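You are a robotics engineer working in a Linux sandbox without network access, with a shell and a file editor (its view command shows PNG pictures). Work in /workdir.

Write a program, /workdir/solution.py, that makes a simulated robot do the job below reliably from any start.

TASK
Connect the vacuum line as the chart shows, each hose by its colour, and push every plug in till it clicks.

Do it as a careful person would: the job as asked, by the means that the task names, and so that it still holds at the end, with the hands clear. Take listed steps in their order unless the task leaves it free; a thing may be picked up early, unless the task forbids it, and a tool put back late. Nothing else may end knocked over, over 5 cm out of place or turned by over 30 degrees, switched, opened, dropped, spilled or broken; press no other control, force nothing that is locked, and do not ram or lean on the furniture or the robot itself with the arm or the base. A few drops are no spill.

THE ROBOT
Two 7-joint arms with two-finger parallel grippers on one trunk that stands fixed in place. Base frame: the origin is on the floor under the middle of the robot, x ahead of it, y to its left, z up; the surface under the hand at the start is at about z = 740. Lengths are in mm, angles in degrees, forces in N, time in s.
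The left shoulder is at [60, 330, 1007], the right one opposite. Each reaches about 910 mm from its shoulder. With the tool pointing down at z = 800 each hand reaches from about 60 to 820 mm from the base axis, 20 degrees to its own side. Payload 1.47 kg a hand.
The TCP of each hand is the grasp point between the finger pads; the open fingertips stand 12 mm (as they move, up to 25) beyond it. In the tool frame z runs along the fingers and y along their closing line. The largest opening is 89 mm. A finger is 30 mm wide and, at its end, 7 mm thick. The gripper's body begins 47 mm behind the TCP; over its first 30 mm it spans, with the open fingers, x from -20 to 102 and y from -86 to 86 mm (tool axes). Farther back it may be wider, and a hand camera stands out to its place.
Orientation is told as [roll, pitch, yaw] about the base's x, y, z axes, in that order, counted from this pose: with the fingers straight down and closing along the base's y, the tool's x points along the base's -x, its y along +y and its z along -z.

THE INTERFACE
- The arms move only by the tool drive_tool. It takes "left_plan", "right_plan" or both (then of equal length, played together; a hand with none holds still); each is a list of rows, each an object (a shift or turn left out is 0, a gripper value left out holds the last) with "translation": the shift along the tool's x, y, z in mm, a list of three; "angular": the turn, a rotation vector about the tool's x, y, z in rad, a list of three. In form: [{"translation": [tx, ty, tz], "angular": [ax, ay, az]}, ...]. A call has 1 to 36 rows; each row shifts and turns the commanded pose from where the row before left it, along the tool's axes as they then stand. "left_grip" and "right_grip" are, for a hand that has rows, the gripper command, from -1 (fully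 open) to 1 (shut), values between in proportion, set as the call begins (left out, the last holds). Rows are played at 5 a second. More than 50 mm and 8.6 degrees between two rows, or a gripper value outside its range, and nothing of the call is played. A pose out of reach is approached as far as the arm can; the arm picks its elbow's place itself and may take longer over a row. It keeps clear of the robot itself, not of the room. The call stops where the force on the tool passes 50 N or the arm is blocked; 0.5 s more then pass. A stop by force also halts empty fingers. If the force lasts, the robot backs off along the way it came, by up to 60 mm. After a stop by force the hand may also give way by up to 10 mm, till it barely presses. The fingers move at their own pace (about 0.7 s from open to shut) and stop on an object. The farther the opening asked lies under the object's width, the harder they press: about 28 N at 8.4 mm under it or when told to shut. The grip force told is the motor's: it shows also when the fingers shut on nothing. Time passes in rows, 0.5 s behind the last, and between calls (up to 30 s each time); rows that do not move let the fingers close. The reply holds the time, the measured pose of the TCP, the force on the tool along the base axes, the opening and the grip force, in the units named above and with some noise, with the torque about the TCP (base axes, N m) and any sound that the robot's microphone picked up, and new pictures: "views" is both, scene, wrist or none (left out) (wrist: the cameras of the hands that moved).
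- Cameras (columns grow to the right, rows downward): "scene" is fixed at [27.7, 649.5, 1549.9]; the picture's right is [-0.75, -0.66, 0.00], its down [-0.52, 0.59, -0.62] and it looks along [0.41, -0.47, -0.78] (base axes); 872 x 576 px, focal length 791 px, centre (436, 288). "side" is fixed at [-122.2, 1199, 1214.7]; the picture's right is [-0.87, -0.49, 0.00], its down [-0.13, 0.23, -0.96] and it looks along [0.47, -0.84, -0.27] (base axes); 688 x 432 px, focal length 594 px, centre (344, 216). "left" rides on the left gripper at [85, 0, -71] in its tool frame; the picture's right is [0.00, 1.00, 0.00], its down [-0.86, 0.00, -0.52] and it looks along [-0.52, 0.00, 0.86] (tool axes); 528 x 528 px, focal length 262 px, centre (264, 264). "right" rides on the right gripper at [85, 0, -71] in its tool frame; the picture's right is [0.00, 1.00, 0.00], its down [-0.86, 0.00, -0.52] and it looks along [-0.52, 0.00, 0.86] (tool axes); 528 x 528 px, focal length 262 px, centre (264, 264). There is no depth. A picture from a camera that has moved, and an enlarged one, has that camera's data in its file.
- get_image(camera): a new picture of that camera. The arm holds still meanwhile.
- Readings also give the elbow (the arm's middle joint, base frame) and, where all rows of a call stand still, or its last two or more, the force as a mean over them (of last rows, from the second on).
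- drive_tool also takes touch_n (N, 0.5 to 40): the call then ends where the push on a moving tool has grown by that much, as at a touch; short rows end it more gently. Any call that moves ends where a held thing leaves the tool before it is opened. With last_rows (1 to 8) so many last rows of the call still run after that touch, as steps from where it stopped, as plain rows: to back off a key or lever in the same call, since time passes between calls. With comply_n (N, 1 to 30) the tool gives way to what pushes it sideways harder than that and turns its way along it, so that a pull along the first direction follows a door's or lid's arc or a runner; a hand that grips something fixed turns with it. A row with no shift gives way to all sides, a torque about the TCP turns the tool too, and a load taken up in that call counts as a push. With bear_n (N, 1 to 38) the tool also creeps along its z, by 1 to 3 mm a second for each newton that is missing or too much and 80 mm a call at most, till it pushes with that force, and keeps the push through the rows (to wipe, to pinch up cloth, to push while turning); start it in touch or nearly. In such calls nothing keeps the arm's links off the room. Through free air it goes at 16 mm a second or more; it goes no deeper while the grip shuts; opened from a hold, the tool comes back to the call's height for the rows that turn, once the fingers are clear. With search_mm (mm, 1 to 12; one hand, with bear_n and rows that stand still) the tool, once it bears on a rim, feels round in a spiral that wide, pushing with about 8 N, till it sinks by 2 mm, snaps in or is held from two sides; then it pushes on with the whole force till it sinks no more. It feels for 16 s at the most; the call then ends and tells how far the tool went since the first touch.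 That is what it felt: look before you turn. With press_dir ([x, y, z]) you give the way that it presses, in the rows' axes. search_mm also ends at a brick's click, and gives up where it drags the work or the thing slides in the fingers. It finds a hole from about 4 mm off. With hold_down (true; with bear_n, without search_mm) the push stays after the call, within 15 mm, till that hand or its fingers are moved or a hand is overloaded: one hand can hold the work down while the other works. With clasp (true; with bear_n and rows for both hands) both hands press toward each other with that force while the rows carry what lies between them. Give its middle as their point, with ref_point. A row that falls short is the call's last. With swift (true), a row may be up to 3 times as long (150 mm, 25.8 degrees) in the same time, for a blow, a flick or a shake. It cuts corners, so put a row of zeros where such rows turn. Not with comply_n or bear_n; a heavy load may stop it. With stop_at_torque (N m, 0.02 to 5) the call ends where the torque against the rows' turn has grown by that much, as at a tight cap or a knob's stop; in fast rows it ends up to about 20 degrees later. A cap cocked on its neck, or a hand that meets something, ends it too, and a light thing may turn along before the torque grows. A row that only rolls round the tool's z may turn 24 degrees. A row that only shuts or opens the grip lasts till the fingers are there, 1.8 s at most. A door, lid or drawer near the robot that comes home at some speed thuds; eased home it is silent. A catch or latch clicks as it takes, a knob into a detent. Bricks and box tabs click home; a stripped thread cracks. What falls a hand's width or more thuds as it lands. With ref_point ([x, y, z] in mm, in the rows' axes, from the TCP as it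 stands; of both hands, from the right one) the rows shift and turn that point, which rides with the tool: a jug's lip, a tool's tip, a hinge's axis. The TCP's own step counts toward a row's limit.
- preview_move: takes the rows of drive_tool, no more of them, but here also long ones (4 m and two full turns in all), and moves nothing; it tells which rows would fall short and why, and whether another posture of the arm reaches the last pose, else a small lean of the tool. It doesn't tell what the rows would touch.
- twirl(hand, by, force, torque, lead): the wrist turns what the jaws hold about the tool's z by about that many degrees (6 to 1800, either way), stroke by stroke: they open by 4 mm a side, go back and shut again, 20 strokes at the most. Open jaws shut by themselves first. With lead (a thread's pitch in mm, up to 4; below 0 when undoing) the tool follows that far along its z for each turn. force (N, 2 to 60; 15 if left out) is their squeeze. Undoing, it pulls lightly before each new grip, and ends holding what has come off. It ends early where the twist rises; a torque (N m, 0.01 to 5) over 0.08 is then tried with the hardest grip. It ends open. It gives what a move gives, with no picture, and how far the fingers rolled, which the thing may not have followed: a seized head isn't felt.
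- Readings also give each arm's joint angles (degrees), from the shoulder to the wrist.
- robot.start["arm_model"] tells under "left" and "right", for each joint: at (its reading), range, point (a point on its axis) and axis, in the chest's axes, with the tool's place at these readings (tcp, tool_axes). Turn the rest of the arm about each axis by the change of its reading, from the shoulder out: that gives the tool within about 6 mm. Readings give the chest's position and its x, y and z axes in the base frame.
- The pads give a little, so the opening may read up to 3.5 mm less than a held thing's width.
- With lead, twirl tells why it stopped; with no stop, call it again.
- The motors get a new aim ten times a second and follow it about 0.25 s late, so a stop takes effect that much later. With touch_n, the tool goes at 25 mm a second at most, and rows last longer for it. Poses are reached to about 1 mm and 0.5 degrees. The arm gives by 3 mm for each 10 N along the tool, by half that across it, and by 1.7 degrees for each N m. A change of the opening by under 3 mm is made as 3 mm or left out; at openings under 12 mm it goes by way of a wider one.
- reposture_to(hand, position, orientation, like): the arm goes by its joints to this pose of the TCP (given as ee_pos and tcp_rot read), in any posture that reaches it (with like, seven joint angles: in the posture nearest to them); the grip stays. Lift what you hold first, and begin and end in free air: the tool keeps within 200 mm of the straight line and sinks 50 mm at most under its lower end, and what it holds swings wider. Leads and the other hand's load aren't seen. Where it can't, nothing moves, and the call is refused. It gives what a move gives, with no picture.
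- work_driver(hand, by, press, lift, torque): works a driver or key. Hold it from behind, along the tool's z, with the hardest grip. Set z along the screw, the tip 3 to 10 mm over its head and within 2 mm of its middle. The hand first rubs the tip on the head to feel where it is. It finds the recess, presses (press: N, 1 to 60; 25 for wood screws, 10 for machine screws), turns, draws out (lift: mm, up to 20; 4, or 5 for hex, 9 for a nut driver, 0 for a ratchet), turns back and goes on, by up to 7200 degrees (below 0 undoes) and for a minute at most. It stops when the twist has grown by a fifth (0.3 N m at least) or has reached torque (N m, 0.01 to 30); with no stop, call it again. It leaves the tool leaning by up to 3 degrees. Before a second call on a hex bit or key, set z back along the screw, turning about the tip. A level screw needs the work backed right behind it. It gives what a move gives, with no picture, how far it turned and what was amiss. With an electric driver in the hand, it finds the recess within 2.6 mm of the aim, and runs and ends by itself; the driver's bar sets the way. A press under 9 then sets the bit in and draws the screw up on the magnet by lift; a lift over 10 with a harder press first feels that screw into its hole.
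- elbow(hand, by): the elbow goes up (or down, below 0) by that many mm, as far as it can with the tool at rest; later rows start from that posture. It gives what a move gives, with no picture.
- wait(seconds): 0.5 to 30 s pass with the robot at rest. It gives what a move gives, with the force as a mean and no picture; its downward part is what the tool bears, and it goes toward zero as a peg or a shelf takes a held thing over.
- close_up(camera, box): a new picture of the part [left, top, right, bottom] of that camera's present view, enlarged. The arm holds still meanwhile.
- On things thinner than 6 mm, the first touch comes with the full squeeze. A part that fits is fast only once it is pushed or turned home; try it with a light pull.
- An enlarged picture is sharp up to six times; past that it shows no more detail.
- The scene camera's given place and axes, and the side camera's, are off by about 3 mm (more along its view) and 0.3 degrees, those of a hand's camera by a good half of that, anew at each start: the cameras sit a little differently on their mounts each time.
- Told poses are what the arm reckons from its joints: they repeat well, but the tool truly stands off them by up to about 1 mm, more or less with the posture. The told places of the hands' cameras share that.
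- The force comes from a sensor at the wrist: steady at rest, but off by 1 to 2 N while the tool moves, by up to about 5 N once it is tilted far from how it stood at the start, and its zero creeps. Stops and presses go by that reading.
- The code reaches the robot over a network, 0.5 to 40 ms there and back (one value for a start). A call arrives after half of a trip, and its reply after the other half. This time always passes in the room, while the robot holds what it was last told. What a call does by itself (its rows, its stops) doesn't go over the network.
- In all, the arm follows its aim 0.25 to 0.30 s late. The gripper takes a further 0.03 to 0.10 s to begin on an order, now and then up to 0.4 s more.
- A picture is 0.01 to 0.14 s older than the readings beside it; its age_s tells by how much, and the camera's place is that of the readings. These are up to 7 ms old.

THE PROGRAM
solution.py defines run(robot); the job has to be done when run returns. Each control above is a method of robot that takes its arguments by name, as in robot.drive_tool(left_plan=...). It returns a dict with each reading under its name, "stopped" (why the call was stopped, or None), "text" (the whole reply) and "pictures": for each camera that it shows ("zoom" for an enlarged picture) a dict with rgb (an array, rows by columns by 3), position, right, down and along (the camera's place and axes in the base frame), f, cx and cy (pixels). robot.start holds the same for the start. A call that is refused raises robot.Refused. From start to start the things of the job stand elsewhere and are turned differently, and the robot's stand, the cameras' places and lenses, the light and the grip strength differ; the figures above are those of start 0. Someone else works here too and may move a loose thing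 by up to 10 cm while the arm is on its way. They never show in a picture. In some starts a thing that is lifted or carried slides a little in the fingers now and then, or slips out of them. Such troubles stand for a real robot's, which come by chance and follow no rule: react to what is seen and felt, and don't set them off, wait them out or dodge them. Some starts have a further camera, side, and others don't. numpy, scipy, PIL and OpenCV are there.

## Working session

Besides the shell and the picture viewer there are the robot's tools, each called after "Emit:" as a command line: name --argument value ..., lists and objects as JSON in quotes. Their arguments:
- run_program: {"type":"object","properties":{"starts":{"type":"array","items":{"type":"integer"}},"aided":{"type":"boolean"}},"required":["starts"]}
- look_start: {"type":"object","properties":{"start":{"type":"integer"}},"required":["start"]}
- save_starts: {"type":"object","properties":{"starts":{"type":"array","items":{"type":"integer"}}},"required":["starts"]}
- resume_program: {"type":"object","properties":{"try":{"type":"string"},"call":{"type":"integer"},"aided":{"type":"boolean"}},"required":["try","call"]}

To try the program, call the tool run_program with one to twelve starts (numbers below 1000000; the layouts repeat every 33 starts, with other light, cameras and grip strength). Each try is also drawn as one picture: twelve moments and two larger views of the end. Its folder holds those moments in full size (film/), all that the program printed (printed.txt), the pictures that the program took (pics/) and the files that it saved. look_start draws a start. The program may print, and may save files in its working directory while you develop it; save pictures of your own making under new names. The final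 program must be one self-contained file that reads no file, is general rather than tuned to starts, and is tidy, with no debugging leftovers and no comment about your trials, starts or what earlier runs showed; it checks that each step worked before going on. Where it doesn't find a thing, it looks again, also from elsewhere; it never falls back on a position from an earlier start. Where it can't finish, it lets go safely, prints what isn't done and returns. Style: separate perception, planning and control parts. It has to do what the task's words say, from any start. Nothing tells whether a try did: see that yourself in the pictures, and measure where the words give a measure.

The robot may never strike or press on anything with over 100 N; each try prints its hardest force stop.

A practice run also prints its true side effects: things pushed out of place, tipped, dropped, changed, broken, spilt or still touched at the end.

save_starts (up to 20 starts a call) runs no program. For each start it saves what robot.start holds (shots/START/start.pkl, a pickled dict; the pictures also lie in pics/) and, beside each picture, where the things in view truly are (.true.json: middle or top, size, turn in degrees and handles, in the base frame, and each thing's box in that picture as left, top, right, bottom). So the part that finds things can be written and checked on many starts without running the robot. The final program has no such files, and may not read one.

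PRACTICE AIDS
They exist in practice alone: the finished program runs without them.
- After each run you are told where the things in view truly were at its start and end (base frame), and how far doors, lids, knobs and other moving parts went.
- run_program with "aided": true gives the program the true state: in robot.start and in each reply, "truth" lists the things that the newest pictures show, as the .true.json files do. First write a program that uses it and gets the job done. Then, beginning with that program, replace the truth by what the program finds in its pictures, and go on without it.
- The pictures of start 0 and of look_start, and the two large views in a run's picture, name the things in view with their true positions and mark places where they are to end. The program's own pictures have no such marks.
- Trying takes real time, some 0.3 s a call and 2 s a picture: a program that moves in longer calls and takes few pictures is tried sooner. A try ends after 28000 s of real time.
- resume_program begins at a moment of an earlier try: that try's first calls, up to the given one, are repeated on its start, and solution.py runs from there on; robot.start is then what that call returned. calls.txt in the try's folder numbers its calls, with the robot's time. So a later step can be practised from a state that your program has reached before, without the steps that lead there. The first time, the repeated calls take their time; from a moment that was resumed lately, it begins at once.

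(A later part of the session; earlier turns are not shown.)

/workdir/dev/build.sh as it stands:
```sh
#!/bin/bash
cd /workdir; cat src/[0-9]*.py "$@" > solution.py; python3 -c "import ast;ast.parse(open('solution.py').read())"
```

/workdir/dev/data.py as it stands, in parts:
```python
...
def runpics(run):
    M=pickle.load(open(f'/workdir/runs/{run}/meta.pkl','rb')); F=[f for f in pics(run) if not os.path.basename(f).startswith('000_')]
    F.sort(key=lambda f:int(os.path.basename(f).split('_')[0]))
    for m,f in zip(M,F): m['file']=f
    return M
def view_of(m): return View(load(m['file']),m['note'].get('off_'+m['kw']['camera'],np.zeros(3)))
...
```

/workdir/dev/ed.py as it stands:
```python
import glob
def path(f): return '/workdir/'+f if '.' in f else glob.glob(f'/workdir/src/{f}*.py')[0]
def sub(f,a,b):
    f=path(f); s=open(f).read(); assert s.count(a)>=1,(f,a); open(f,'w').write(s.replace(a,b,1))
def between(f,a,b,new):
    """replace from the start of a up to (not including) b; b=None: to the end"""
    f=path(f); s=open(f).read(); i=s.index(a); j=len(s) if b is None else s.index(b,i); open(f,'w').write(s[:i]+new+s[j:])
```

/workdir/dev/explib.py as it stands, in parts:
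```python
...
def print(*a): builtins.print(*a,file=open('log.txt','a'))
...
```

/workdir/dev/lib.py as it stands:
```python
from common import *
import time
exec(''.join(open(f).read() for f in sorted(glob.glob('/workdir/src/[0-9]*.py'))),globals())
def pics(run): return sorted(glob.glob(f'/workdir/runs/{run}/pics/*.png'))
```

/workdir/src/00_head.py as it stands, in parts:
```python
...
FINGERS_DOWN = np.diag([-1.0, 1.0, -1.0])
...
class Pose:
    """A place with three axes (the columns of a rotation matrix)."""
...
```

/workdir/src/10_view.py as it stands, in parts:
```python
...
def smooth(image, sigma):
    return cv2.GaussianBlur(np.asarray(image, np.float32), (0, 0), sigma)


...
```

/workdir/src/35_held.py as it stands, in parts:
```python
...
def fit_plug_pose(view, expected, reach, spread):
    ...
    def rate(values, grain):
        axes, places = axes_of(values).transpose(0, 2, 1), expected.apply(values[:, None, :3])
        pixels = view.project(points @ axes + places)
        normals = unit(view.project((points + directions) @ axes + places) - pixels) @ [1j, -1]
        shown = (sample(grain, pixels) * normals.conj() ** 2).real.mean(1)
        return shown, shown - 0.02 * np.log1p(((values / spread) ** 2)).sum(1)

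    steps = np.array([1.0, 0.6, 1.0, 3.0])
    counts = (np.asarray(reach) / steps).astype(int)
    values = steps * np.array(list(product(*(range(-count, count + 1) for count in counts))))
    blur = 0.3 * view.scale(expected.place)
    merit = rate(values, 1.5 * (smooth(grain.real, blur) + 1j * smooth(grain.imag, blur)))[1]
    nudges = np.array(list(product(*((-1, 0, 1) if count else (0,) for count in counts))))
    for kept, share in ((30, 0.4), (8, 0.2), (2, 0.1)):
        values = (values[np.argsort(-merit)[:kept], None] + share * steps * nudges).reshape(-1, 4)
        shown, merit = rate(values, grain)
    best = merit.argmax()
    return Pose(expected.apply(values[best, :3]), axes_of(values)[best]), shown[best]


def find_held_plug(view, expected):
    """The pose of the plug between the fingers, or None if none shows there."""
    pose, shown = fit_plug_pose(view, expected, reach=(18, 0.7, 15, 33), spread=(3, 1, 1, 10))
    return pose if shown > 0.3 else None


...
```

Emit:
run_program --starts '[63,66,67,68,69,70,71,72,74,75,76,77]' --aided true

```text
start 63: the program ran to its end; ended at 848 s after 579 calls; force stops 0; side effects: none; picture: runs/018_start63/film.png
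truly, at the start (base frame, mm): black hose middle [332.0, 299.0, 744.0]; black hose plug middle [403.0, 415.0, 746.0], turned -56.0 degrees; black hose plug middle [459.0, 314.0, 747.0], turned -54.0 degrees; white hose middle [394.0, 203.0, 744.0]; white hose plug middle [517.0, 251.0, 746.0], turned -95.0 degrees; white hose plug middle [509.0, 137.0, 746.0], turned -94.0 degrees; red hose middle [410.0, 21.0, 742.0]; red hose plug middle [529.0, 80.0, 746.0], turned -89.0 degrees; red hose plug middle [530.0, -36.0, 746.0], turned -89.0 degrees; green hose middle [421.0, -126.0, 744.0]; green hose plug middle [465.0, 2.0, 747.0], turned -42.0 degrees; green hose plug middle [547.0, -87.0, 746.0], turned -48.0 degrees; blue hose middle [380.0, -223.0, 740.0]; blue hose plug middle [472.0, -126.0, 746.0], turned -69.0 degrees; blue hose plug middle [512.0, -240.0, 746.0], turned -71.0 degrees
truly, at the end (base frame, mm): black hose middle [443.0, 339.0, 759.0]; black hose plug middle [545.0, 420.0, 778.0], turned -77.0 degrees; black hose plug middle [570.0, 311.0, 778.0], turned -77.0 degrees; white hose middle [496.0, 137.0, 762.0]; white hose plug middle [580.0, 266.0, 778.0], turned -76.0 degrees; white hose plug middle [628.0, 59.0, 778.0], turned -78.0 degrees; red hose middle [518.0, 43.0, 758.0]; red hose plug middle [603.0, 167.0, 778.0], turned -77.0 degrees; red hose plug middle [648.0, -31.0, 778.0], turned -77.0 degrees; green hose middle [553.0, -110.0, 759.0]; green hose plug middle [638.0, 14.0, 778.0], turned -77.0 degrees; green hose plug middle [683.0, -184.0, 778.0], turned -77.0 degrees; blue hose middle [582.0, -218.0, 763.0]; blue hose plug middle [658.0, -77.0, 778.0], turned -76.0 degrees; blue hose plug middle [712.0, -311.0, 778.0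], turned -78.0 degrees

start 66: the program ran to its end; ended at 571 s after 343 calls; force stops 0; side effects: none; picture: runs/018_start66/film.png
truly, at the start (base frame, mm): black hose middle [317.0, 411.0, 749.0]; black hose plug middle [418.0, 497.0, 753.0], turned -76.0 degrees; black hose plug middle [447.0, 384.0, 753.0], turned -76.0 degrees; white hose middle [340.0, 257.0, 749.0]; white hose plug middle [458.0, 317.0, 753.0], turned -89.0 degrees; white hose plug middle [460.0, 201.0, 753.0], turned -89.0 degrees; red hose middle [347.0, -8.0, 751.0]; red hose plug middle [473.0, 27.0, 753.0], turned -99.0 degrees; red hose plug middle [456.0, -85.0, 753.0], turned -100.0 degrees; green hose middle [260.0, 23.0, 749.0]; green hose plug middle [373.0, 92.0, 753.0], turned -84.0 degrees; green hose plug middle [385.0, -23.0, 753.0], turned -85.0 degrees; blue hose middle [310.0, -282.0, 749.0]; blue hose plug middle [401.0, -186.0, 753.0], turned -70.0 degrees; blue hose plug middle [441.0, -295.0, 753.0], turned -70.0 degrees
truly, at the end (base frame, mm): black hose middle [382.0, 405.0, 766.0]; black hose plug middle [498.0, 464.0, 785.0], turned -88.0 degrees; black hose plug middle [501.0, 352.0, 785.0], turned -88.0 degrees; white hose middle [396.0, 197.0, 766.0]; white hose plug middle [502.0, 306.0, 785.0], turned -88.0 degrees; white hose plug middle [508.0, 93.0, 785.0], turned -88.0 degrees; red hose middle [396.0, 99.0, 769.0]; red hose plug middle [505.0, 204.0, 785.0], turned -88.0 degrees; red hose plug middle [511.0, 1.0, 785.0], turned -89.0 degrees; green hose middle [401.0, -57.0, 766.0]; green hose plug middle [509.0, 47.0, 785.0], turned -88.0 degrees; green hose plug middle [515.0, -156.0, 785.0], turned -88.0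 degrees; blue hose middle [411.0, -168.0, 765.0]; blue hose plug middle [512.0, -45.0, 785.0], turned -88.0 degrees; blue hose plug middle [519.0, -285.0, 785.0], turned -89.0 degrees

start 67: the program did not end by itself; ended at 117 s after 74 calls; force stops 0; side effects: black hose a is still touched; picture: runs/018_start67/film.png
truly, at the start (base frame, mm): black hose middle [339.0, 289.0, 736.0]; black hose plug middle [438.0, 377.0, 740.0], turned -74.0 degrees; black hose plug middle [470.0, 265.0, 740.0], turned -74.0 degrees; white hose middle [291.0, 75.0, 738.0]; white hose plug middle [381.0, 179.0, 740.0], turned -62.0 degrees; white hose plug middle [410.0, 85.0, 741.0], turned -55.0 degrees; red hose middle [326.0, -25.0, 738.0]; red hose plug middle [451.0, -12.0, 740.0], turned -110.0 degrees; red hose plug middle [431.0, -102.0, 740.0], turned -102.0 degrees; green hose middle [336.0, -222.0, 736.0]; green hose plug middle [459.0, -172.0, 740.0], turned -94.0 degrees; green hose plug middle [451.0, -288.0, 740.0], turned -94.0 degrees; blue hose middle [322.0, -454.0, 736.0]; blue hose plug middle [420.0, -365.0, 740.0], turned -74.0 degrees; blue hose plug middle [452.0, -476.0, 740.0], turned -74.0 degrees
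truly, at the end (base frame, mm): black hose middle [354.0, 280.0, 742.0]; black hose plug middle [472.0, 317.0, 765.0], turned -89.0 degrees; black hose plug middle [470.0, 265.0, 740.0], turned -74.0 degrees; white hose middle [291.0, 75.0, 738.0]; white hose plug middle [381.0, 179.0, 740.0], turned -62.0 degrees; white hose plug middle [410.0, 85.0, 741.0], turned -55.0 degrees; red hose middle [326.0, -25.0, 738.0]; red hose plug middle [451.0, -12.0, 740.0], turned -110.0 degrees; red hose plug middle [431.0, -102.0, 740.0], turned -102.0 degrees; green hose middle [368.0, -258.0, 746.0]; green hose plug middle [460.0, -172.0, 740.0], turned -82.0 degrees; green hose plug middle [507.0, -304.0, 772.0], turned -89.0 degrees; blue hose middle [322.0, -454.0, 736.0]; blue hose plug middle [420.0, -365.0, 740.0], turned -74.0 degrees; blue hose plug middle [452.0, -476.0, 740.0], turned -74.0 degrees

start 68: the program did not end by itself; ended at 124 s after 69 calls; force stops 0; side effects: blue hose b is still touched; picture: runs/018_start68/film.png
truly, at the start (base frame, mm): black hose middle [351.0, 357.0, 748.0]; black hose plug middle [482.0, 380.0, 750.0], turned -105.0 degrees; black hose plug middle [448.0, 264.0, 750.0], turned -109.0 degrees; white hose middle [361.0, 255.0, 747.0]; white hose plug middle [469.0, 331.0, 750.0], turned -81.0 degrees; white hose plug middle [487.0, 226.0, 751.0], turned -75.0 degrees; red hose middle [374.0, 156.0, 748.0]; red hose plug middle [508.0, 165.0, 750.0], turned -112.0 degrees; red hose plug middle [462.0, 58.0, 750.0], turned -112.0 degrees; green hose middle [401.0, -48.0, 746.0]; green hose plug middle [535.0, -6.0, 750.0], turned -97.0 degrees; green hose plug middle [497.0, -144.0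, 750.0], turned -108.0 degrees; blue hose middle [406.0, -199.0, 746.0]; blue hose plug middle [529.0, -184.0, 750.0], turned -112.0 degrees; blue hose plug middle [510.0, -289.0, 750.0], turned -107.0 degrees
truly, at the end (base frame, mm): black hose middle [384.0, 402.0, 756.0]; black hose plug middle [529.0, 472.0, 782.0], turned -85.0 degrees; black hose plug middle [450.0, 265.0, 751.0], turned -124.0 degrees; white hose middle [361.0, 255.0, 747.0]; white hose plug middle [469.0, 331.0, 750.0], turned -81.0 degrees; white hose plug middle [487.0, 226.0, 751.0], turned -75.0 degrees; red hose middle [374.0, 156.0, 748.0]; red hose plug middle [508.0, 165.0, 750.0], turned -112.0 degrees; red hose plug middle [462.0, 58.0, 750.0], turned -112.0 degrees; green hose middle [401.0, -48.0, 746.0]; green hose plug middle [535.0, -6.0, 750.0], turned -97.0 degrees; green hose plug middle [497.0, -144.0, 750.0], turned -108.0 degrees; blue hose middle [437.0, -239.0, 754.0]; blue hose plug middle [543.0, -175.0, 750.0], turned -90.0 degrees; blue hose plug middle [567.0, -276.0, 776.0], turned -85.0 degrees; ear defenders middle [985.0, -324.0, 783.0], turned -65.0 degrees

start 69: the program ran to its end; ended at 598 s after 351 calls; force stops 0; side effects: none; picture: runs/018_start69/film.png
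truly, at the start (base frame, mm): black hose middle [391.0, 245.0, 743.0]; black hose plug middle [483.0, 340.0, 747.0], turned -70.0 degrees; black hose plug middle [523.0, 232.0, 747.0], turned -70.0 degrees; white hose middle [431.0, 0.0, 743.0]; white hose plug middle [544.0, 69.0, 747.0], turned -84.0 degrees; white hose plug middle [556.0, -46.0, 747.0], turned -84.0 degrees; red hose middle [524.0, -3.0, 745.0]; red hose plug middle [660.0, 21.0, 747.0], turned -111.0 degrees; red hose plug middle [618.0, -88.0, 747.0], turned -111.0 degrees; green hose middle [532.0, -217.0, 743.0]; green hose plug middle [644.0, -153.0, 747.0], turned -88.0 degrees; green hose plug middle [657.0, -269.0, 747.0], turned -88.0 degrees; blue hose middle [498.0, -355.0, 744.0]; blue hose plug middle [564.0, -223.0, 748.0], turned -47.0 degrees; blue hose plug middle [632.0, -361.0, 747.0], turned -63.0 degrees
truly, at the end (base frame, mm): black hose middle [504.0, 260.0, 759.0]; black hose plug middle [608.0, 338.0, 778.0], turned -79.0 degrees; black hose plug middle [630.0, 228.0, 778.0], turned -78.0 degrees; white hose middle [553.0, 57.0, 759.0]; white hose plug middle [639.0, 183.0, 778.0], turned -78.0 degrees; white hose plug middle [681.0, -26.0, 778.0], turned -79.0 degrees; red hose middle [573.0, -46.0, 764.0]; red hose plug middle [659.0, 83.0, 778.0], turned -78.0 degrees; red hose plug middle [699.0, -116.0, 778.0], turned -79.0 degrees; green hose middle [602.0, -192.0, 759.0]; green hose plug middle [690.0, -71.0, 778.0], turned -78.0 degrees; green hose plug middle [730.0, -270.0, 778.0], turned -79.0 degrees; blue hose middle [629.0, -300.0, 763.0]; blue hose plug middle [709.0, -161.0, 779.0], turned -79.0 degrees; blue hose plug middle [756.0, -397.0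, 779.0], turned -79.0 degrees

start 70: the program ran to its end; ended at 576 s after 358 calls; force stops 0; side effects: none; picture: runs/018_start70/film.png
truly, at the start (base frame, mm): black hose middle [257.0, 321.0, 736.0]; black hose plug middle [304.0, 445.0, 740.0], turned -47.0 degrees; black hose plug middle [384.0, 361.0, 740.0], turned -47.0 degrees; white hose middle [329.0, 215.0, 736.0]; white hose plug middle [433.0, 295.0, 740.0], turned -78.0 degrees; white hose plug middle [458.0, 182.0, 740.0], turned -80.0 degrees; red hose middle [317.0, 83.0, 736.0]; red hose plug middle [441.0, 134.0, 740.0], turned -92.0 degrees; red hose plug middle [431.0, 18.0, 740.0], turned -95.0 degrees; green hose middle [322.0, -84.0, 738.0]; green hose plug middle [450.0, -50.0, 740.0], turned -102.0 degrees; green hose plug middle [427.0, -171.0, 741.0], turned -105.0 degrees; blue hose middle [391.0, -192.0, 736.0]; blue hose plug middle [507.0, -131.0, 740.0], turned -90.0 degrees; blue hose plug middle [512.0, -247.0, 740.0], turned -88.0 degrees
truly, at the end (base frame, mm): black hose middle [372.0, 383.0, 753.0]; black hose plug middle [485.0, 447.0, 771.0], turned -86.0 degrees; black hose plug middle [494.0, 335.0, 771.0], turned -85.0 degrees; white hose middle [396.0, 174.0, 756.0]; white hose plug middle [497.0, 289.0, 771.0], turned -85.0 degrees; white hose plug middle [514.0, 77.0, 771.0], turned -86.0 degrees; red hose middle [403.0, 78.0, 752.0]; red hose plug middle [505.0, 187.0, 771.0], turned -85.0 degrees; red hose plug middle [521.0, -15.0, 771.0], turned -86.0 degrees; green hose middle [414.0, -78.0, 756.0]; green hose plug middle [517.0, 31.0, 771.0], turned -85.0 degrees; green hose plug middle [533.0, -171.0, 772.0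], turned -87.0 degrees; blue hose middle [429.0, -189.0, 754.0]; blue hose plug middle [525.0, -61.0, 772.0], turned -85.0 degrees; blue hose plug middle [543.0, -301.0, 771.0], turned -86.0 degrees

start 71: the program did not end by itself; ended at 65 s after 42 calls; force stops 0; side effects: green hose b is still touched; picture: runs/018_start71/film.png
truly, at the start (base frame, mm): black hose middle [294.0, 205.0, 737.0]; black hose plug middle [411.0, 267.0, 742.0], turned -88.0 degrees; black hose plug middle [415.0, 151.0, 742.0], turned -88.0 degrees; white hose middle [297.0, 24.0, 739.0]; white hose plug middle [402.0, 93.0, 742.0], turned -85.0 degrees; white hose plug middle [428.0, -14.0, 742.0], turned -83.0 degrees; red hose middle [309.0, 15.0, 739.0]; red hose plug middle [443.0, 29.0, 742.0], turned -106.0 degrees; red hose plug middle [398.0, -84.0, 742.0], turned -113.0 degrees; green hose middle [323.0, -205.0, 737.0]; green hose plug middle [434.0, -141.0, 742.0], turned -83.0 degrees; green hose plug middle [442.0, -213.0, 742.0], turned -67.0 degrees; blue hose middle [370.0, -336.0, 737.0]; blue hose plug middle [503.0, -340.0, 742.0], turned -115.0 degrees; blue hose plug middle [449.0, -442.0, 742.0], turned -118.0 degrees
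truly, at the end (base frame, mm): black hose middle [294.0, 205.0, 737.0]; black hose plug middle [411.0, 267.0, 742.0], turned -88.0 degrees; black hose plug middle [415.0, 151.0, 742.0], turned -88.0 degrees; white hose middle [297.0, 24.0, 739.0]; white hose plug middle [402.0, 93.0, 742.0], turned -85.0 degrees; white hose plug middle [428.0, -14.0, 742.0], turned -83.0 degrees; red hose middle [309.0, 15.0, 739.0]; red hose plug middle [443.0, 29.0, 742.0], turned -106.0 degrees; red hose plug middle [398.0, -84.0, 742.0], turned -113.0 degrees; green hose middle [373.0, -237.0, 746.0]; green hose plug middle [446.0, -127.0, 742.0], turned -65.0 degrees; green hose plug middle [520.0, -266.0, 767.0], turned -87.0 degrees; blue hose middle [370.0, -336.0, 737.0]; blue hose plug middle [503.0, -340.0, 742.0], turned -115.0 degrees; blue hose plug middle [449.0, -442.0, 742.0], turned -118.0 degrees; hose chart middle [859.0, 16.0, 866.0], turned -83.0 degrees

start 72: the program did not end by itself; ended at 125 s after 70 calls; force stops 0; side effects: black hose a is still touched; picture: runs/018_start72/film.png
truly, at the start (base frame, mm): black hose middle [225.0, 217.0, 755.0]; black hose plug middle [347.0, 260.0, 757.0], turned -97.0 degrees; black hose plug middle [341.0, 150.0, 758.0], turned -96.0 degrees; white hose middle [305.0, 163.0, 753.0]; white hose plug middle [430.0, 206.0, 757.0], turned -97.0 degrees; white hose plug middle [416.0, 91.0, 757.0], turned -97.0 degrees; red hose middle [297.0, -103.0, 754.0]; red hose plug middle [427.0, -55.0, 757.0], turned -94.0 degrees; red hose plug middle [402.0, -180.0, 758.0], turned -98.0 degrees; green hose middle [382.0, -217.0, 753.0]; green hose plug middle [484.0, -139.0, 757.0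], turned -81.0 degrees; green hose plug middle [513.0, -252.0, 757.0], turned -80.0 degrees; blue hose middle [389.0, -235.0, 762.0]; blue hose plug middle [520.0, -198.0, 759.0], turned -98.0 degrees; blue hose plug middle [493.0, -309.0, 758.0], turned -97.0 degrees
truly, at the end (base frame, mm): black hose middle [225.0, 217.0, 755.0]; black hose plug middle [347.0, 260.0, 757.0], turned -97.0 degrees; black hose plug middle [341.0, 150.0, 758.0], turned -96.0 degrees; white hose middle [305.0, 163.0, 753.0]; white hose plug middle [430.0, 206.0, 757.0], turned -97.0 degrees; white hose plug middle [416.0, 91.0, 757.0], turned -97.0 degrees; red hose middle [297.0, -103.0, 754.0]; red hose plug middle [427.0, -55.0, 757.0], turned -94.0 degrees; red hose plug middle [402.0, -180.0, 758.0], turned -98.0 degrees; green hose middle [382.0, -217.0, 753.0]; green hose plug middle [484.0, -139.0, 757.0], turned -81.0 degrees; green hose plug middle [513.0, -252.0, 757.0], turned -80.0 degrees; blue hose middle [414.0, -316.0, 765.0]; blue hose plug middle [518.0, -205.0, 757.0], turned -68.0 degrees; blue hose plug middle [536.0, -391.0, 789.0], turned -88.0 degrees

start 74: the program did not end by itself; ended at 50 s after 37 calls; force stops 0; side effects: blue hose b is still touched; picture: runs/018_start74/film.png
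truly, at the start (base frame, mm): black hose middle [271.0, 285.0, 751.0]; black hose plug middle [403.0, 272.0, 755.0], turned -122.0 degrees; black hose plug middle [342.0, 173.0, 755.0], turned -122.0 degrees; white hose middle [258.0, -72.0, 753.0]; white hose plug middle [358.0, 9.0, 755.0], turned -78.0 degrees; white hose plug middle [389.0, -92.0, 755.0], turned -75.0 degrees; red hose middle [339.0, -94.0, 751.0]; red hose plug middle [466.0, -44.0, 755.0], turned -94.0 degrees; red hose plug middle [449.0, -161.0, 755.0], turned -92.0 degrees; green hose middle [273.0, -260.0, 751.0]; green hose plug middle [379.0, -181.0, 755.0], turned -79.0 degrees; green hose plug middle [401.0, -295.0, 755.0], turned -79.0 degrees; blue hose middle [354.0, -406.0, 751.0]; blue hose plug middle [473.0, -348.0, 755.0], turned -90.0 degrees; blue hose plug middle [473.0, -464.0, 755.0], turned -90.0 degrees
truly, at the end (base frame, mm): black hose middle [271.0, 285.0, 751.0]; black hose plug middle [403.0, 272.0, 755.0], turned -122.0 degrees; black hose plug middle [342.0, 173.0, 755.0], turned -122.0 degrees; white hose middle [258.0, -72.0, 753.0]; white hose plug middle [358.0, 9.0, 755.0], turned -78.0 degrees; white hose plug middle [389.0, -92.0, 755.0], turned -75.0 degrees; red hose middle [339.0, -94.0, 751.0]; red hose plug middle [466.0, -44.0, 755.0], turned -94.0 degrees; red hose plug middle [449.0, -161.0, 755.0], turned -92.0 degrees; green hose middle [273.0, -260.0, 751.0]; green hose plug middle [379.0, -181.0, 755.0], turned -79.0 degrees; green hose plug middle [401.0, -295.0, 755.0], turned -79.0 degrees; blue hose middle [354.0, -406.0, 751.0]; blue hose plug middle [473.0, -348.0, 755.0], turned -90.0 degrees; blue hose plug middle [473.0,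 -464.0, 755.0], turned -90.0 degrees; ear defenders middle [888.0, -549.0, 788.0], turned -70.0 degrees

start 75: the program did not end by itself; ended at 101 s after 66 calls; force stops 0; side effects: black hose b is still touched; picture: runs/018_start75/film.png
truly, at the start (base frame, mm): black hose middle [411.0, 134.0, 750.0]; black hose plug middle [504.0, 241.0, 752.0], turned -63.0 degrees; black hose plug middle [534.0, 125.0, 752.0], turned -65.0 degrees; white hose middle [401.0, 4.0, 748.0]; white hose plug middle [498.0, 91.0, 752.0], turned -80.0 degrees; white hose plug middle [538.0, -40.0, 752.0], turned -83.0 degrees; red hose middle [518.0, 6.0, 750.0]; red hose plug middle [646.0, 53.0, 752.0], turned -99.0 degrees; red hose plug middle [627.0, -61.0, 752.0], turned -99.0 degrees; green hose middle [545.0, -249.0, 749.0]; green hose plug middle [608.0, -132.0, 752.0], turned -54.0 degrees; green hose plug middle [676.0, -226.0, 752.0], turned -54.0 degrees; blue hose middle [486.0, -315.0, 747.0]; blue hose plug middle [571.0, -213.0, 752.0], turned -65.0 degrees; blue hose plug middle [618.0, -319.0, 752.0], turned -66.0 degrees
truly, at the end (base frame, mm): black hose middle [474.0, 240.0, 761.0]; black hose plug middle [585.0, 363.0, 783.0], turned -76.0 degrees; black hose plug middle [583.0, 134.0, 752.0], turned -101.0 degrees; white hose middle [425.0, 86.0, 748.0]; white hose plug middle [532.0, 129.0, 752.0], turned -120.0 degrees; white hose plug middle [534.0, -34.0, 752.0], turned -115.0 degrees; red hose middle [518.0, 9.0, 750.0]; red hose plug middle [646.0, 53.0, 752.0], turned -99.0 degrees; red hose plug middle [627.0, -61.0, 752.0], turned -100.0 degrees; green hose middle [545.0, -249.0, 749.0]; green hose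 plug middle [608.0, -132.0, 752.0], turned -54.0 degrees; green hose plug middle [676.0, -226.0, 752.0], turned -54.0 degrees; blue hose middle [486.0, -315.0, 747.0]; blue hose plug middle [571.0, -213.0, 752.0], turned -65.0 degrees; blue hose plug middle [618.0, -319.0, 752.0], turned -66.0 degrees; hose chart middle [983.0, 115.0, 876.0], turned -73.0 degrees

start 76: the program ran to its end; ended at 710 s after 426 calls; force stops 0; side effects: none; picture: runs/018_start76/film.png
truly, at the start (base frame, mm): black hose middle [347.0, 337.0, 749.0]; black hose plug middle [478.0, 358.0, 754.0], turned -107.0 degrees; black hose plug middle [445.0, 247.0, 754.0], turned -107.0 degrees; white hose middle [344.0, 259.0, 751.0]; white hose plug middle [468.0, 307.0, 754.0], turned -95.0 degrees; white hose plug middle [458.0, 192.0, 754.0], turned -95.0 degrees; red hose middle [358.0, 7.0, 751.0]; red hose plug middle [488.0, 26.0, 754.0], turned -107.0 degrees; red hose plug middle [458.0, -73.0, 754.0], turned -102.0 degrees; green hose middle [361.0, 35.0, 749.0]; green hose plug middle [470.0, 94.0, 754.0], turned -93.0 degrees; green hose plug middle [490.0, -23.0, 754.0], turned -93.0 degrees; blue hose middle [375.0, -212.0, 749.0]; blue hose plug middle [493.0, -152.0, 754.0], turned -89.0 degrees; blue hose plug middle [495.0, -268.0, 754.0], turned -89.0 degrees
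truly, at the end (base frame, mm): black hose middle [381.0, 403.0, 766.0]; black hose plug middle [492.0, 469.0, 785.0], turned -85.0 degrees; black hose plug middle [503.0, 358.0, 785.0], turned -85.0 degrees; white hose middle [408.0, 196.0, 765.0]; white hose plug middle [507.0, 312.0, 785.0], turned -85.0 degrees; white hose plug middle [526.0, 100.0, 785.0], turned -85.0 degrees; red hose middle [414.0, 99.0, 769.0]; red hose plug middle [516.0, 210.0, 785.0], turned -84.0 degrees; red hose plug middle [535.0, 8.0, 785.0], turned -85.0 degrees; green hose middle [429.0, -55.0, 766.0]; green hose plug middle [531.0, 54.0, 785.0], turned -84.0 degrees; green hose plug middle [549.0, -148.0, 785.0], turned -85.0 degrees; blue hose middle [444.0, -167.0, 772.0]; blue hose plug middle [539.0, -37.0, 785.0], turned -85.0 degrees; blue hose plug middle [561.0, -277.0, 785.0], turned -85.0 degrees

start 77: the program ran to its end; ended at 595 s after 353 calls; force stops 0; side effects: none; picture: runs/018_start77/film.png
truly, at the start (base frame, mm): black hose middle [299.0, 161.0, 753.0]; black hose plug middle [400.0, 249.0, 756.0], turned -73.0 degrees; black hose plug middle [427.0, 144.0, 755.0], turned -71.0 degrees; white hose middle [337.0, 187.0, 752.0]; white hose plug middle [467.0, 183.0, 755.0], turned -121.0 degrees; white hose plug middle [403.0, 59.0, 756.0], turned -131.0 degrees; red hose middle [349.0, -146.0, 751.0]; red hose plug middle [480.0, -114.0, 755.0], turned -103.0 degrees; red hose plug middle [451.0, -228.0, 755.0], turned -100.0 degrees; green hose middle [296.0, -127.0, 753.0]; green hose plug middle [395.0, -47.0, 755.0], turned -76.0 degrees; green hose plug middle [425.0, -136.0, 755.0], turned -70.0 degrees; blue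 hose middle [353.0, -391.0, 751.0]; blue hose plug middle [473.0, -335.0, 755.0], turned -91.0 degrees; blue hose plug middle [471.0, -451.0, 755.0], turned -91.0 degrees
truly, at the end (base frame, mm): black hose middle [477.0, 256.0, 769.0]; black hose plug middle [598.0, 320.0, 787.0], turned -96.0 degrees; black hose plug middle [586.0, 209.0, 787.0], turned -96.0 degrees; white hose middle [471.0, 93.0, 775.0]; white hose plug middle [581.0, 164.0, 787.0], turned -97.0 degrees; white hose plug middle [557.0, -48.0, 787.0], turned -97.0 degrees; red hose middle [447.0, -28.0, 775.0]; red hose plug middle [569.0, 62.0, 787.0], turned -95.0 degrees; red hose plug middle [547.0, -140.0, 787.0], turned -97.0 degrees; green hose middle [431.0, -183.0, 768.0]; green hose plug middle [552.0, -94.0, 787.0], turned -96.0 degrees; green hose plug middle [530.0, -296.0, 787.0], turned -97.0 degrees; blue hose middle [425.0, -294.0, 768.0]; blue hose plug middle [542.0, -186.0, 786.0], turned -96.0 degrees; blue hose plug middle [516.0, -425.0, 787.0], turned -97.0 degrees
```

```bash
cd /workdir; ls runs/018_start74; tail -c 600 runs/018_start74/printed.txt; tail -3 runs/018_start74/calls.txt | cut -c1-300; for s in 67 68 71 72 75; do tail -1 runs/018_start$s/calls.txt | cut -c1-200; tail -1 runs/018_start$s/log.txt | cut -c1-200; done
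```

```text
calls.txt
film
film.png
log.txt
meta.pkl
pics
printed.txt
solution.py
35 49.1 s drive_tool
36 50.3 s drive_tool
37 50.3 s close_up
74 116.9 s close_up
   #74 pic25 left insert/aim/look_between_fingers
69 124.5 s close_up
   #69 pic21 right insert/aim/look_between_fingers
42 65.3 s close_up
   #42 pic16 right insert/aim/look_between_fingers
70 124.6 s close_up
   #70 pic24 left connect/plug_in/look_between_fingers
66 101.4 s close_up
   #66 pic20 left connect/plug_in/look_between_fingers
```

```bash
cd /workdir/dev; python3 - <<'EOF'
from ed import *
sub('35_held','''    merit = rate(values, 1.5 * (smooth(grain.real, blur) + 1j * smooth(grain.imag, blur)))[1]
''','''    blurred = 1.5 * (smooth(grain.real, blur) + 1j * smooth(grain.imag, blur))
    merit = np.concatenate([rate(batch, blurred)[1] for batch in np.array_split(values, len(values) // 500 + 1)])
''')
EOF
cat hooks.py hooks2.py
cat > tm.py <<'EOF'
from data import *
import time,resource
m=[m for m in runpics('017_start55') if m['n']==385][0]
v=view_of(m)
P=Pose(np.array(m['ee_pos']),Rotation.from_euler('xyz',m['tcp_rot'],degrees=True).as_matrix()@FINGERS_DOWN); E=P@Pose(*m['note']['held'])
print(resource.getrusage(0).ru_maxrss/1000)
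t=time.time(); print(find_held_plug(v,E).place,time.time()-t); print(resource.getrusage(0).ru_maxrss/1000)
EOF
python3 tm.py; head -20 data.py
```

```text
# ---------------- development hooks (not part of the final program)
import pickle as _pickle, time as _time, inspect as _inspect
np.set_printoptions(precision=1, suppress=True, linewidth=220)
_T0=_time.time(); META=[]; NCALL=[0]
def log(*a): print(*a, file=open('log.txt','a'))
_call=Link.call
def _logged(self, control, **kw):
    who='/'.join(f.function for f in _inspect.stack(0)[1:7][::-1] if f.function not in ('play','move','look','look_at','zoom','look_closely','grip','_w','<listcomp>','<genexpr>','<dictcomp>'))[-40:]
    try: r=_call(self, control, **kw)
    except self.robot.Refused as e:
        log('   REFUSED',who.split('/')[-2],kw.get('hand'),np.round(kw.get('position',0)),np.round(kw.get('like',0)),str(e)[:300]); raise
    NCALL[0]+=1
    R=self.readings
    if control in('get_image','close_up'):
        h=kw['camera']
        META.append(dict(n=NCALL[0],who=who,kw=kw,truth=r.get('truth'),time=R['time'],note=dict(NOTE),**{k:R.get(f'{h}_{k}') for k in('ee_pos','tcp_rot','gripper_width')}))
        _pickle.dump(META,open('meta.pkl','wb'))
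        log(f'   #{NCALL[0]} pic{len(META)-1}',h,who)
    else:
        h=kw.get('hand') or ('left' if 'left_plan' in kw else 'right')
        ex=[l[:150] for l in r['text'].split('\n') if not l.startswith(('left_','right_','chest','time','left joints','right joints'))]
        log(f'   #{NCALL[0]} t={R["time"]}',control[:3],h[0],who.split('/')[-1],np.array(R[h+'_ee_pos']),np.array(R[h+'_tcp_rot']),'F',np.array(R[h+'_wrist_force']),'w',R[h+'_gripper_width'],R[h+'_finger_force'],'q',np.round(R[h+'_joint angles']).astype(int),'e',np.round(R[h+'_elbow']).astype(int),*ex)
    return r
Link.call=_logged
NOTE={}
# step-level logging
def _tp(truth):
    out=[]
    for t in truth or []:
        if 'plug' in t['name']:
            y=wrap(t['yaw']+90); y=y if abs(y)<100 else wrap(y+180)
            out.append((COLOURS.index(t['name'].split()[0]),np.array(t['centre'])+12*heading(y),y,t['tilt']))
    return out
def _near(link,c,p):
    l=[x for x in _tp(link.readings.get('truth')) if x[0]==c]
    return min(l,key=lambda x:np.linalg.norm(x[1]-p)) if l else None
def _wrap(cls,name,after=None,before=None):
    f=getattr(cls,name)
    def _w(*a,**k):
        if before: before(*a,**k)
        try: r=f(*a,**k)
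        except Setback as e:
            if name in('connect','press_again'): log('SETBACK',e)
            raise
        if after: after(r,*a,**k)
        return r
    setattr(cls,name,_w)
def _bench(r,j,*a):
    b=j.bench; NOTE['bench']=(b.rings.copy(),b.yaw,b.top,b.depth)
    for h,x in j.arms.items(): NOTE['off_'+h]=x.camera_offset
    t=_tp(j.link.robot.start.get('truth'))
    log('BENCH',b.pose.place,round(b.yaw,1),b.depth,'true top',t and np.median([x[1][2] for x in t])-8.3,[x.camera_offset for x in j.arms.values()])
_wrap(Job,'survey',_bench); _wrap(Job,'touch_bench',_bench)
_wrap(Job,'read_wiring',lambda r,j:log('WIRING',j.wiring==(0,0,1,3,1,2,3,4,2,4),'pics',sum('read_wiring' in m['who'] for m in META)))
def _seats(j): NOTE.update(seated={k:j.bench.rings[k].copy() for k in j.seated})
_wrap(Job,'find_loose_plugs',lambda r,j:log('LOOSE',len(r),'of',10-len(j.seated),'min score',round(min([p.score for p in r],default=0),2)),_seats)
def _st(j,s):
    NOTE.update(colour=s.plug.colour,socket=s.socket,step=NOTE.get('step',-1)+1,plug=(s.plug.place,s.plug.yaw)); log(f'STEP {NOTE["step"]} #{NCALL[0]}',COLOURS[s.plug.colour],s.plug.place.round(),round(s.plug.yaw),'->',s.socket,'ASIDE'*s.aside)
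_wrap(Job,'connect',lambda r,j,s:_seats(j),_st)
_wrap(Job,'press_again',None,lambda j,s:(NOTE.update(colour=j.wiring[s],socket=s),log(f'STEP x #{NCALL[0]} again{s}')))
_wrap(Job,'hover',lambda r,*a:log('ROUTE',r[0].arm.hand,r[1]))
def _ld(r,j,arm,plug):
    p=j.bench.point(r.plug.place); q=_near(j.link,plug.colour,p); h=r.push_hold()
    log('SEEN',round(r.plug.score,2),q and ((p-q[1])@frame(q[2]),round(r.plug.yaw+j.bench.yaw-q[2]),q[3]),'hold',h and (h.back,round(float(h.room),1),h.leans[0]))
_wrap(Job,'look_down',_ld)
_wrap(Access,'best_pull',lambda r,*a:log('PULL',r and (r[0].back,r[0].place.round(),round(r[0].yaw),round(float(r[0].room),1),r[1].round())))
_wrap(Access,'tight_hold',lambda r,a,w:log('TIGHT',r and (r.back,((r.landing.place-r.place)@frame(r.yaw)[:2,:2]).round(),round(float(r.room),1),r.leans[0],a.way_out(r))))
_wrap(Worker,'choose_roll',lambda r,w,*a:w.roll and log('ROLL',w.roll))
_FS=[0]
_fpp=fit_plug_pose
def fit_plug_pose(*a,**k):
    r=_fpp(*a,**k); _FS[0]=r[1]; return r
def _ch(r,w):
    arm=w.arm; ex=Pose(*NOTE['held']); q=_near(arm.link,NOTE['colour'],arm.pose.place); P=arm.pose@w.held
    pitch=np.degrees(np.arcsin(P.axes[2,0])); d=ex.local(w.held.place)
    e=q and np.r_[-P.local(q[1]),pitch-q[3]+90]
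    odd=_FS[0]<0.45 or abs(d).max()>3.5 or abs(pitch)>6 or (q and abs(e).max()>4.5)
    log('HELD' if odd else '   held',round(_FS[0],2),d,round(pitch),'err',e)
_wrap(Worker,'look_between_fingers',_ch,lambda w:NOTE.update(held=(w.held.place,w.held.axes)))
_fr=find_ring
def find_ring(v,g,y):
    r=_fr(v,g,y); log('RING none' if r is None else f'   ring {(r-g)@frame(y)}'); return r
_wrap(Worker,'press_home',lambda r,w,s,c:log('PUSH',r,((w.arm.pose@w.held).place-w.bench.rings[s])@frame(w.bench.yaw)))
_wrap(Worker,'grip_in_socket',None,lambda w,s,gap,lean:log('REGRIP',round(gap,1)))
_wrap(Job,'gap_at',lambda r,j,arm,s:log('INSPECT' if (s in j.seated)!=(r is not None and r<3.5) else '   gap',s,r and round(r,1),round(_FS[0],2)))
_run=run
def run(robot):
    try: _run(robot)
    except Exception:
        import traceback; log(traceback.format_exc()); print(traceback.format_exc()[-600:])
    log('END real',round(_time.time()-_T0))
105.004
[467.69 -92.1  762.96] 1.2950704097747803
153.532
from lib import *
def runpics(run):
    M=pickle.load(open(f'/workdir/runs/{run}/meta.pkl','rb')); F=[f for f in pics(run) if not os.path.basename(f).startswith('000_')]
    F.sort(key=lambda f:int(os.path.basename(f).split('_')[0]))
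    for m,f in zip(M,F): m['file']=f
    return M
def view_of(m): return View(load(m['file']),m['note'].get('off_'+m['kw']['camera'],np.zeros(3)))
def true_plugs(truth):
    out=[]
    for t in truth or []:
        if 'plug' in t['name']:
            y=wrap(t['yaw']+90); y=y if abs(y)<100 else wrap(y+180)
            out.append((t['name'].split()[0],np.array(t['centre'])+12*heading(y),y,t['tilt']))
    return out
```

```bash
cd /workdir; sed -i "s/    log('END real',round(_time.time()-_T0))/    import resource; log('END real',round(_time.time()-_T0),'MB',resource.getrusage(0).ru_maxrss\/\/1000)/" dev/hooks2.py; dev/build.sh dev/hooks.py dev/hooks2.py; python3 dev/brief.py 018 | cut -c1-260
```

```text
start63  WIRING True pics 7??? L8/10 #40:2+??? L4/9 #75:1?????????X(the plug)???? L4/9 #86:0@16!RX(the way)???? L4/9 #113:1??p??????????X(the plug)???? L3/9 #127:4+ L7/8 #169:8+ #197:7g+ #234:9@-16+ #260:0@16+ #288:5pX(is barred) #305:3t+ #337:1p? #354:1??????
start66  #30:2+ #58:1+ #84:0+ #112:4+ #142:3+ #172:9+ #201:6+ #230:7+ #260:5+ #290:8p #307:8t+
start67  WIRING True pics 6 #35:8+ #62:0
start68  #28:0@-8+ #57:9@-16
start69  #30:1+ #61:0@8+ #88:9+ #120:8+ #147:6Ap #165:5@8+ #195:7+ #225:2+ #252:3+ #280:4+ #312:6+
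start70  #30:4+ #60:2@8+ #87:3+ #118:1@16+ #147:0@16+ #177:9+ #204:8@-8g+ #240:6+ #271:5+ #300:7p!thud #321:7+
start71  #30:8
start72  #34:9+ #63:0
start74  WIRING True pics 3 #30:9
start75 !R #29:0@8+ #59:1
start76  #34:0+ #71:9+ #108:1+ #140:3Ap #157:5+ #188:4+ #218:2@8g+ #254:3t+ #292:6+ #325:8@-8+ #356:7tX(the plug) #370:7p #387:7t+
start77  WIRING True pics 3 #30:9+ #57:4+ #88:2@8+ #117:0@16+ #148:3+ #177:6+ #209:7+ #240:1g+ #280:8+ #313:5+
```

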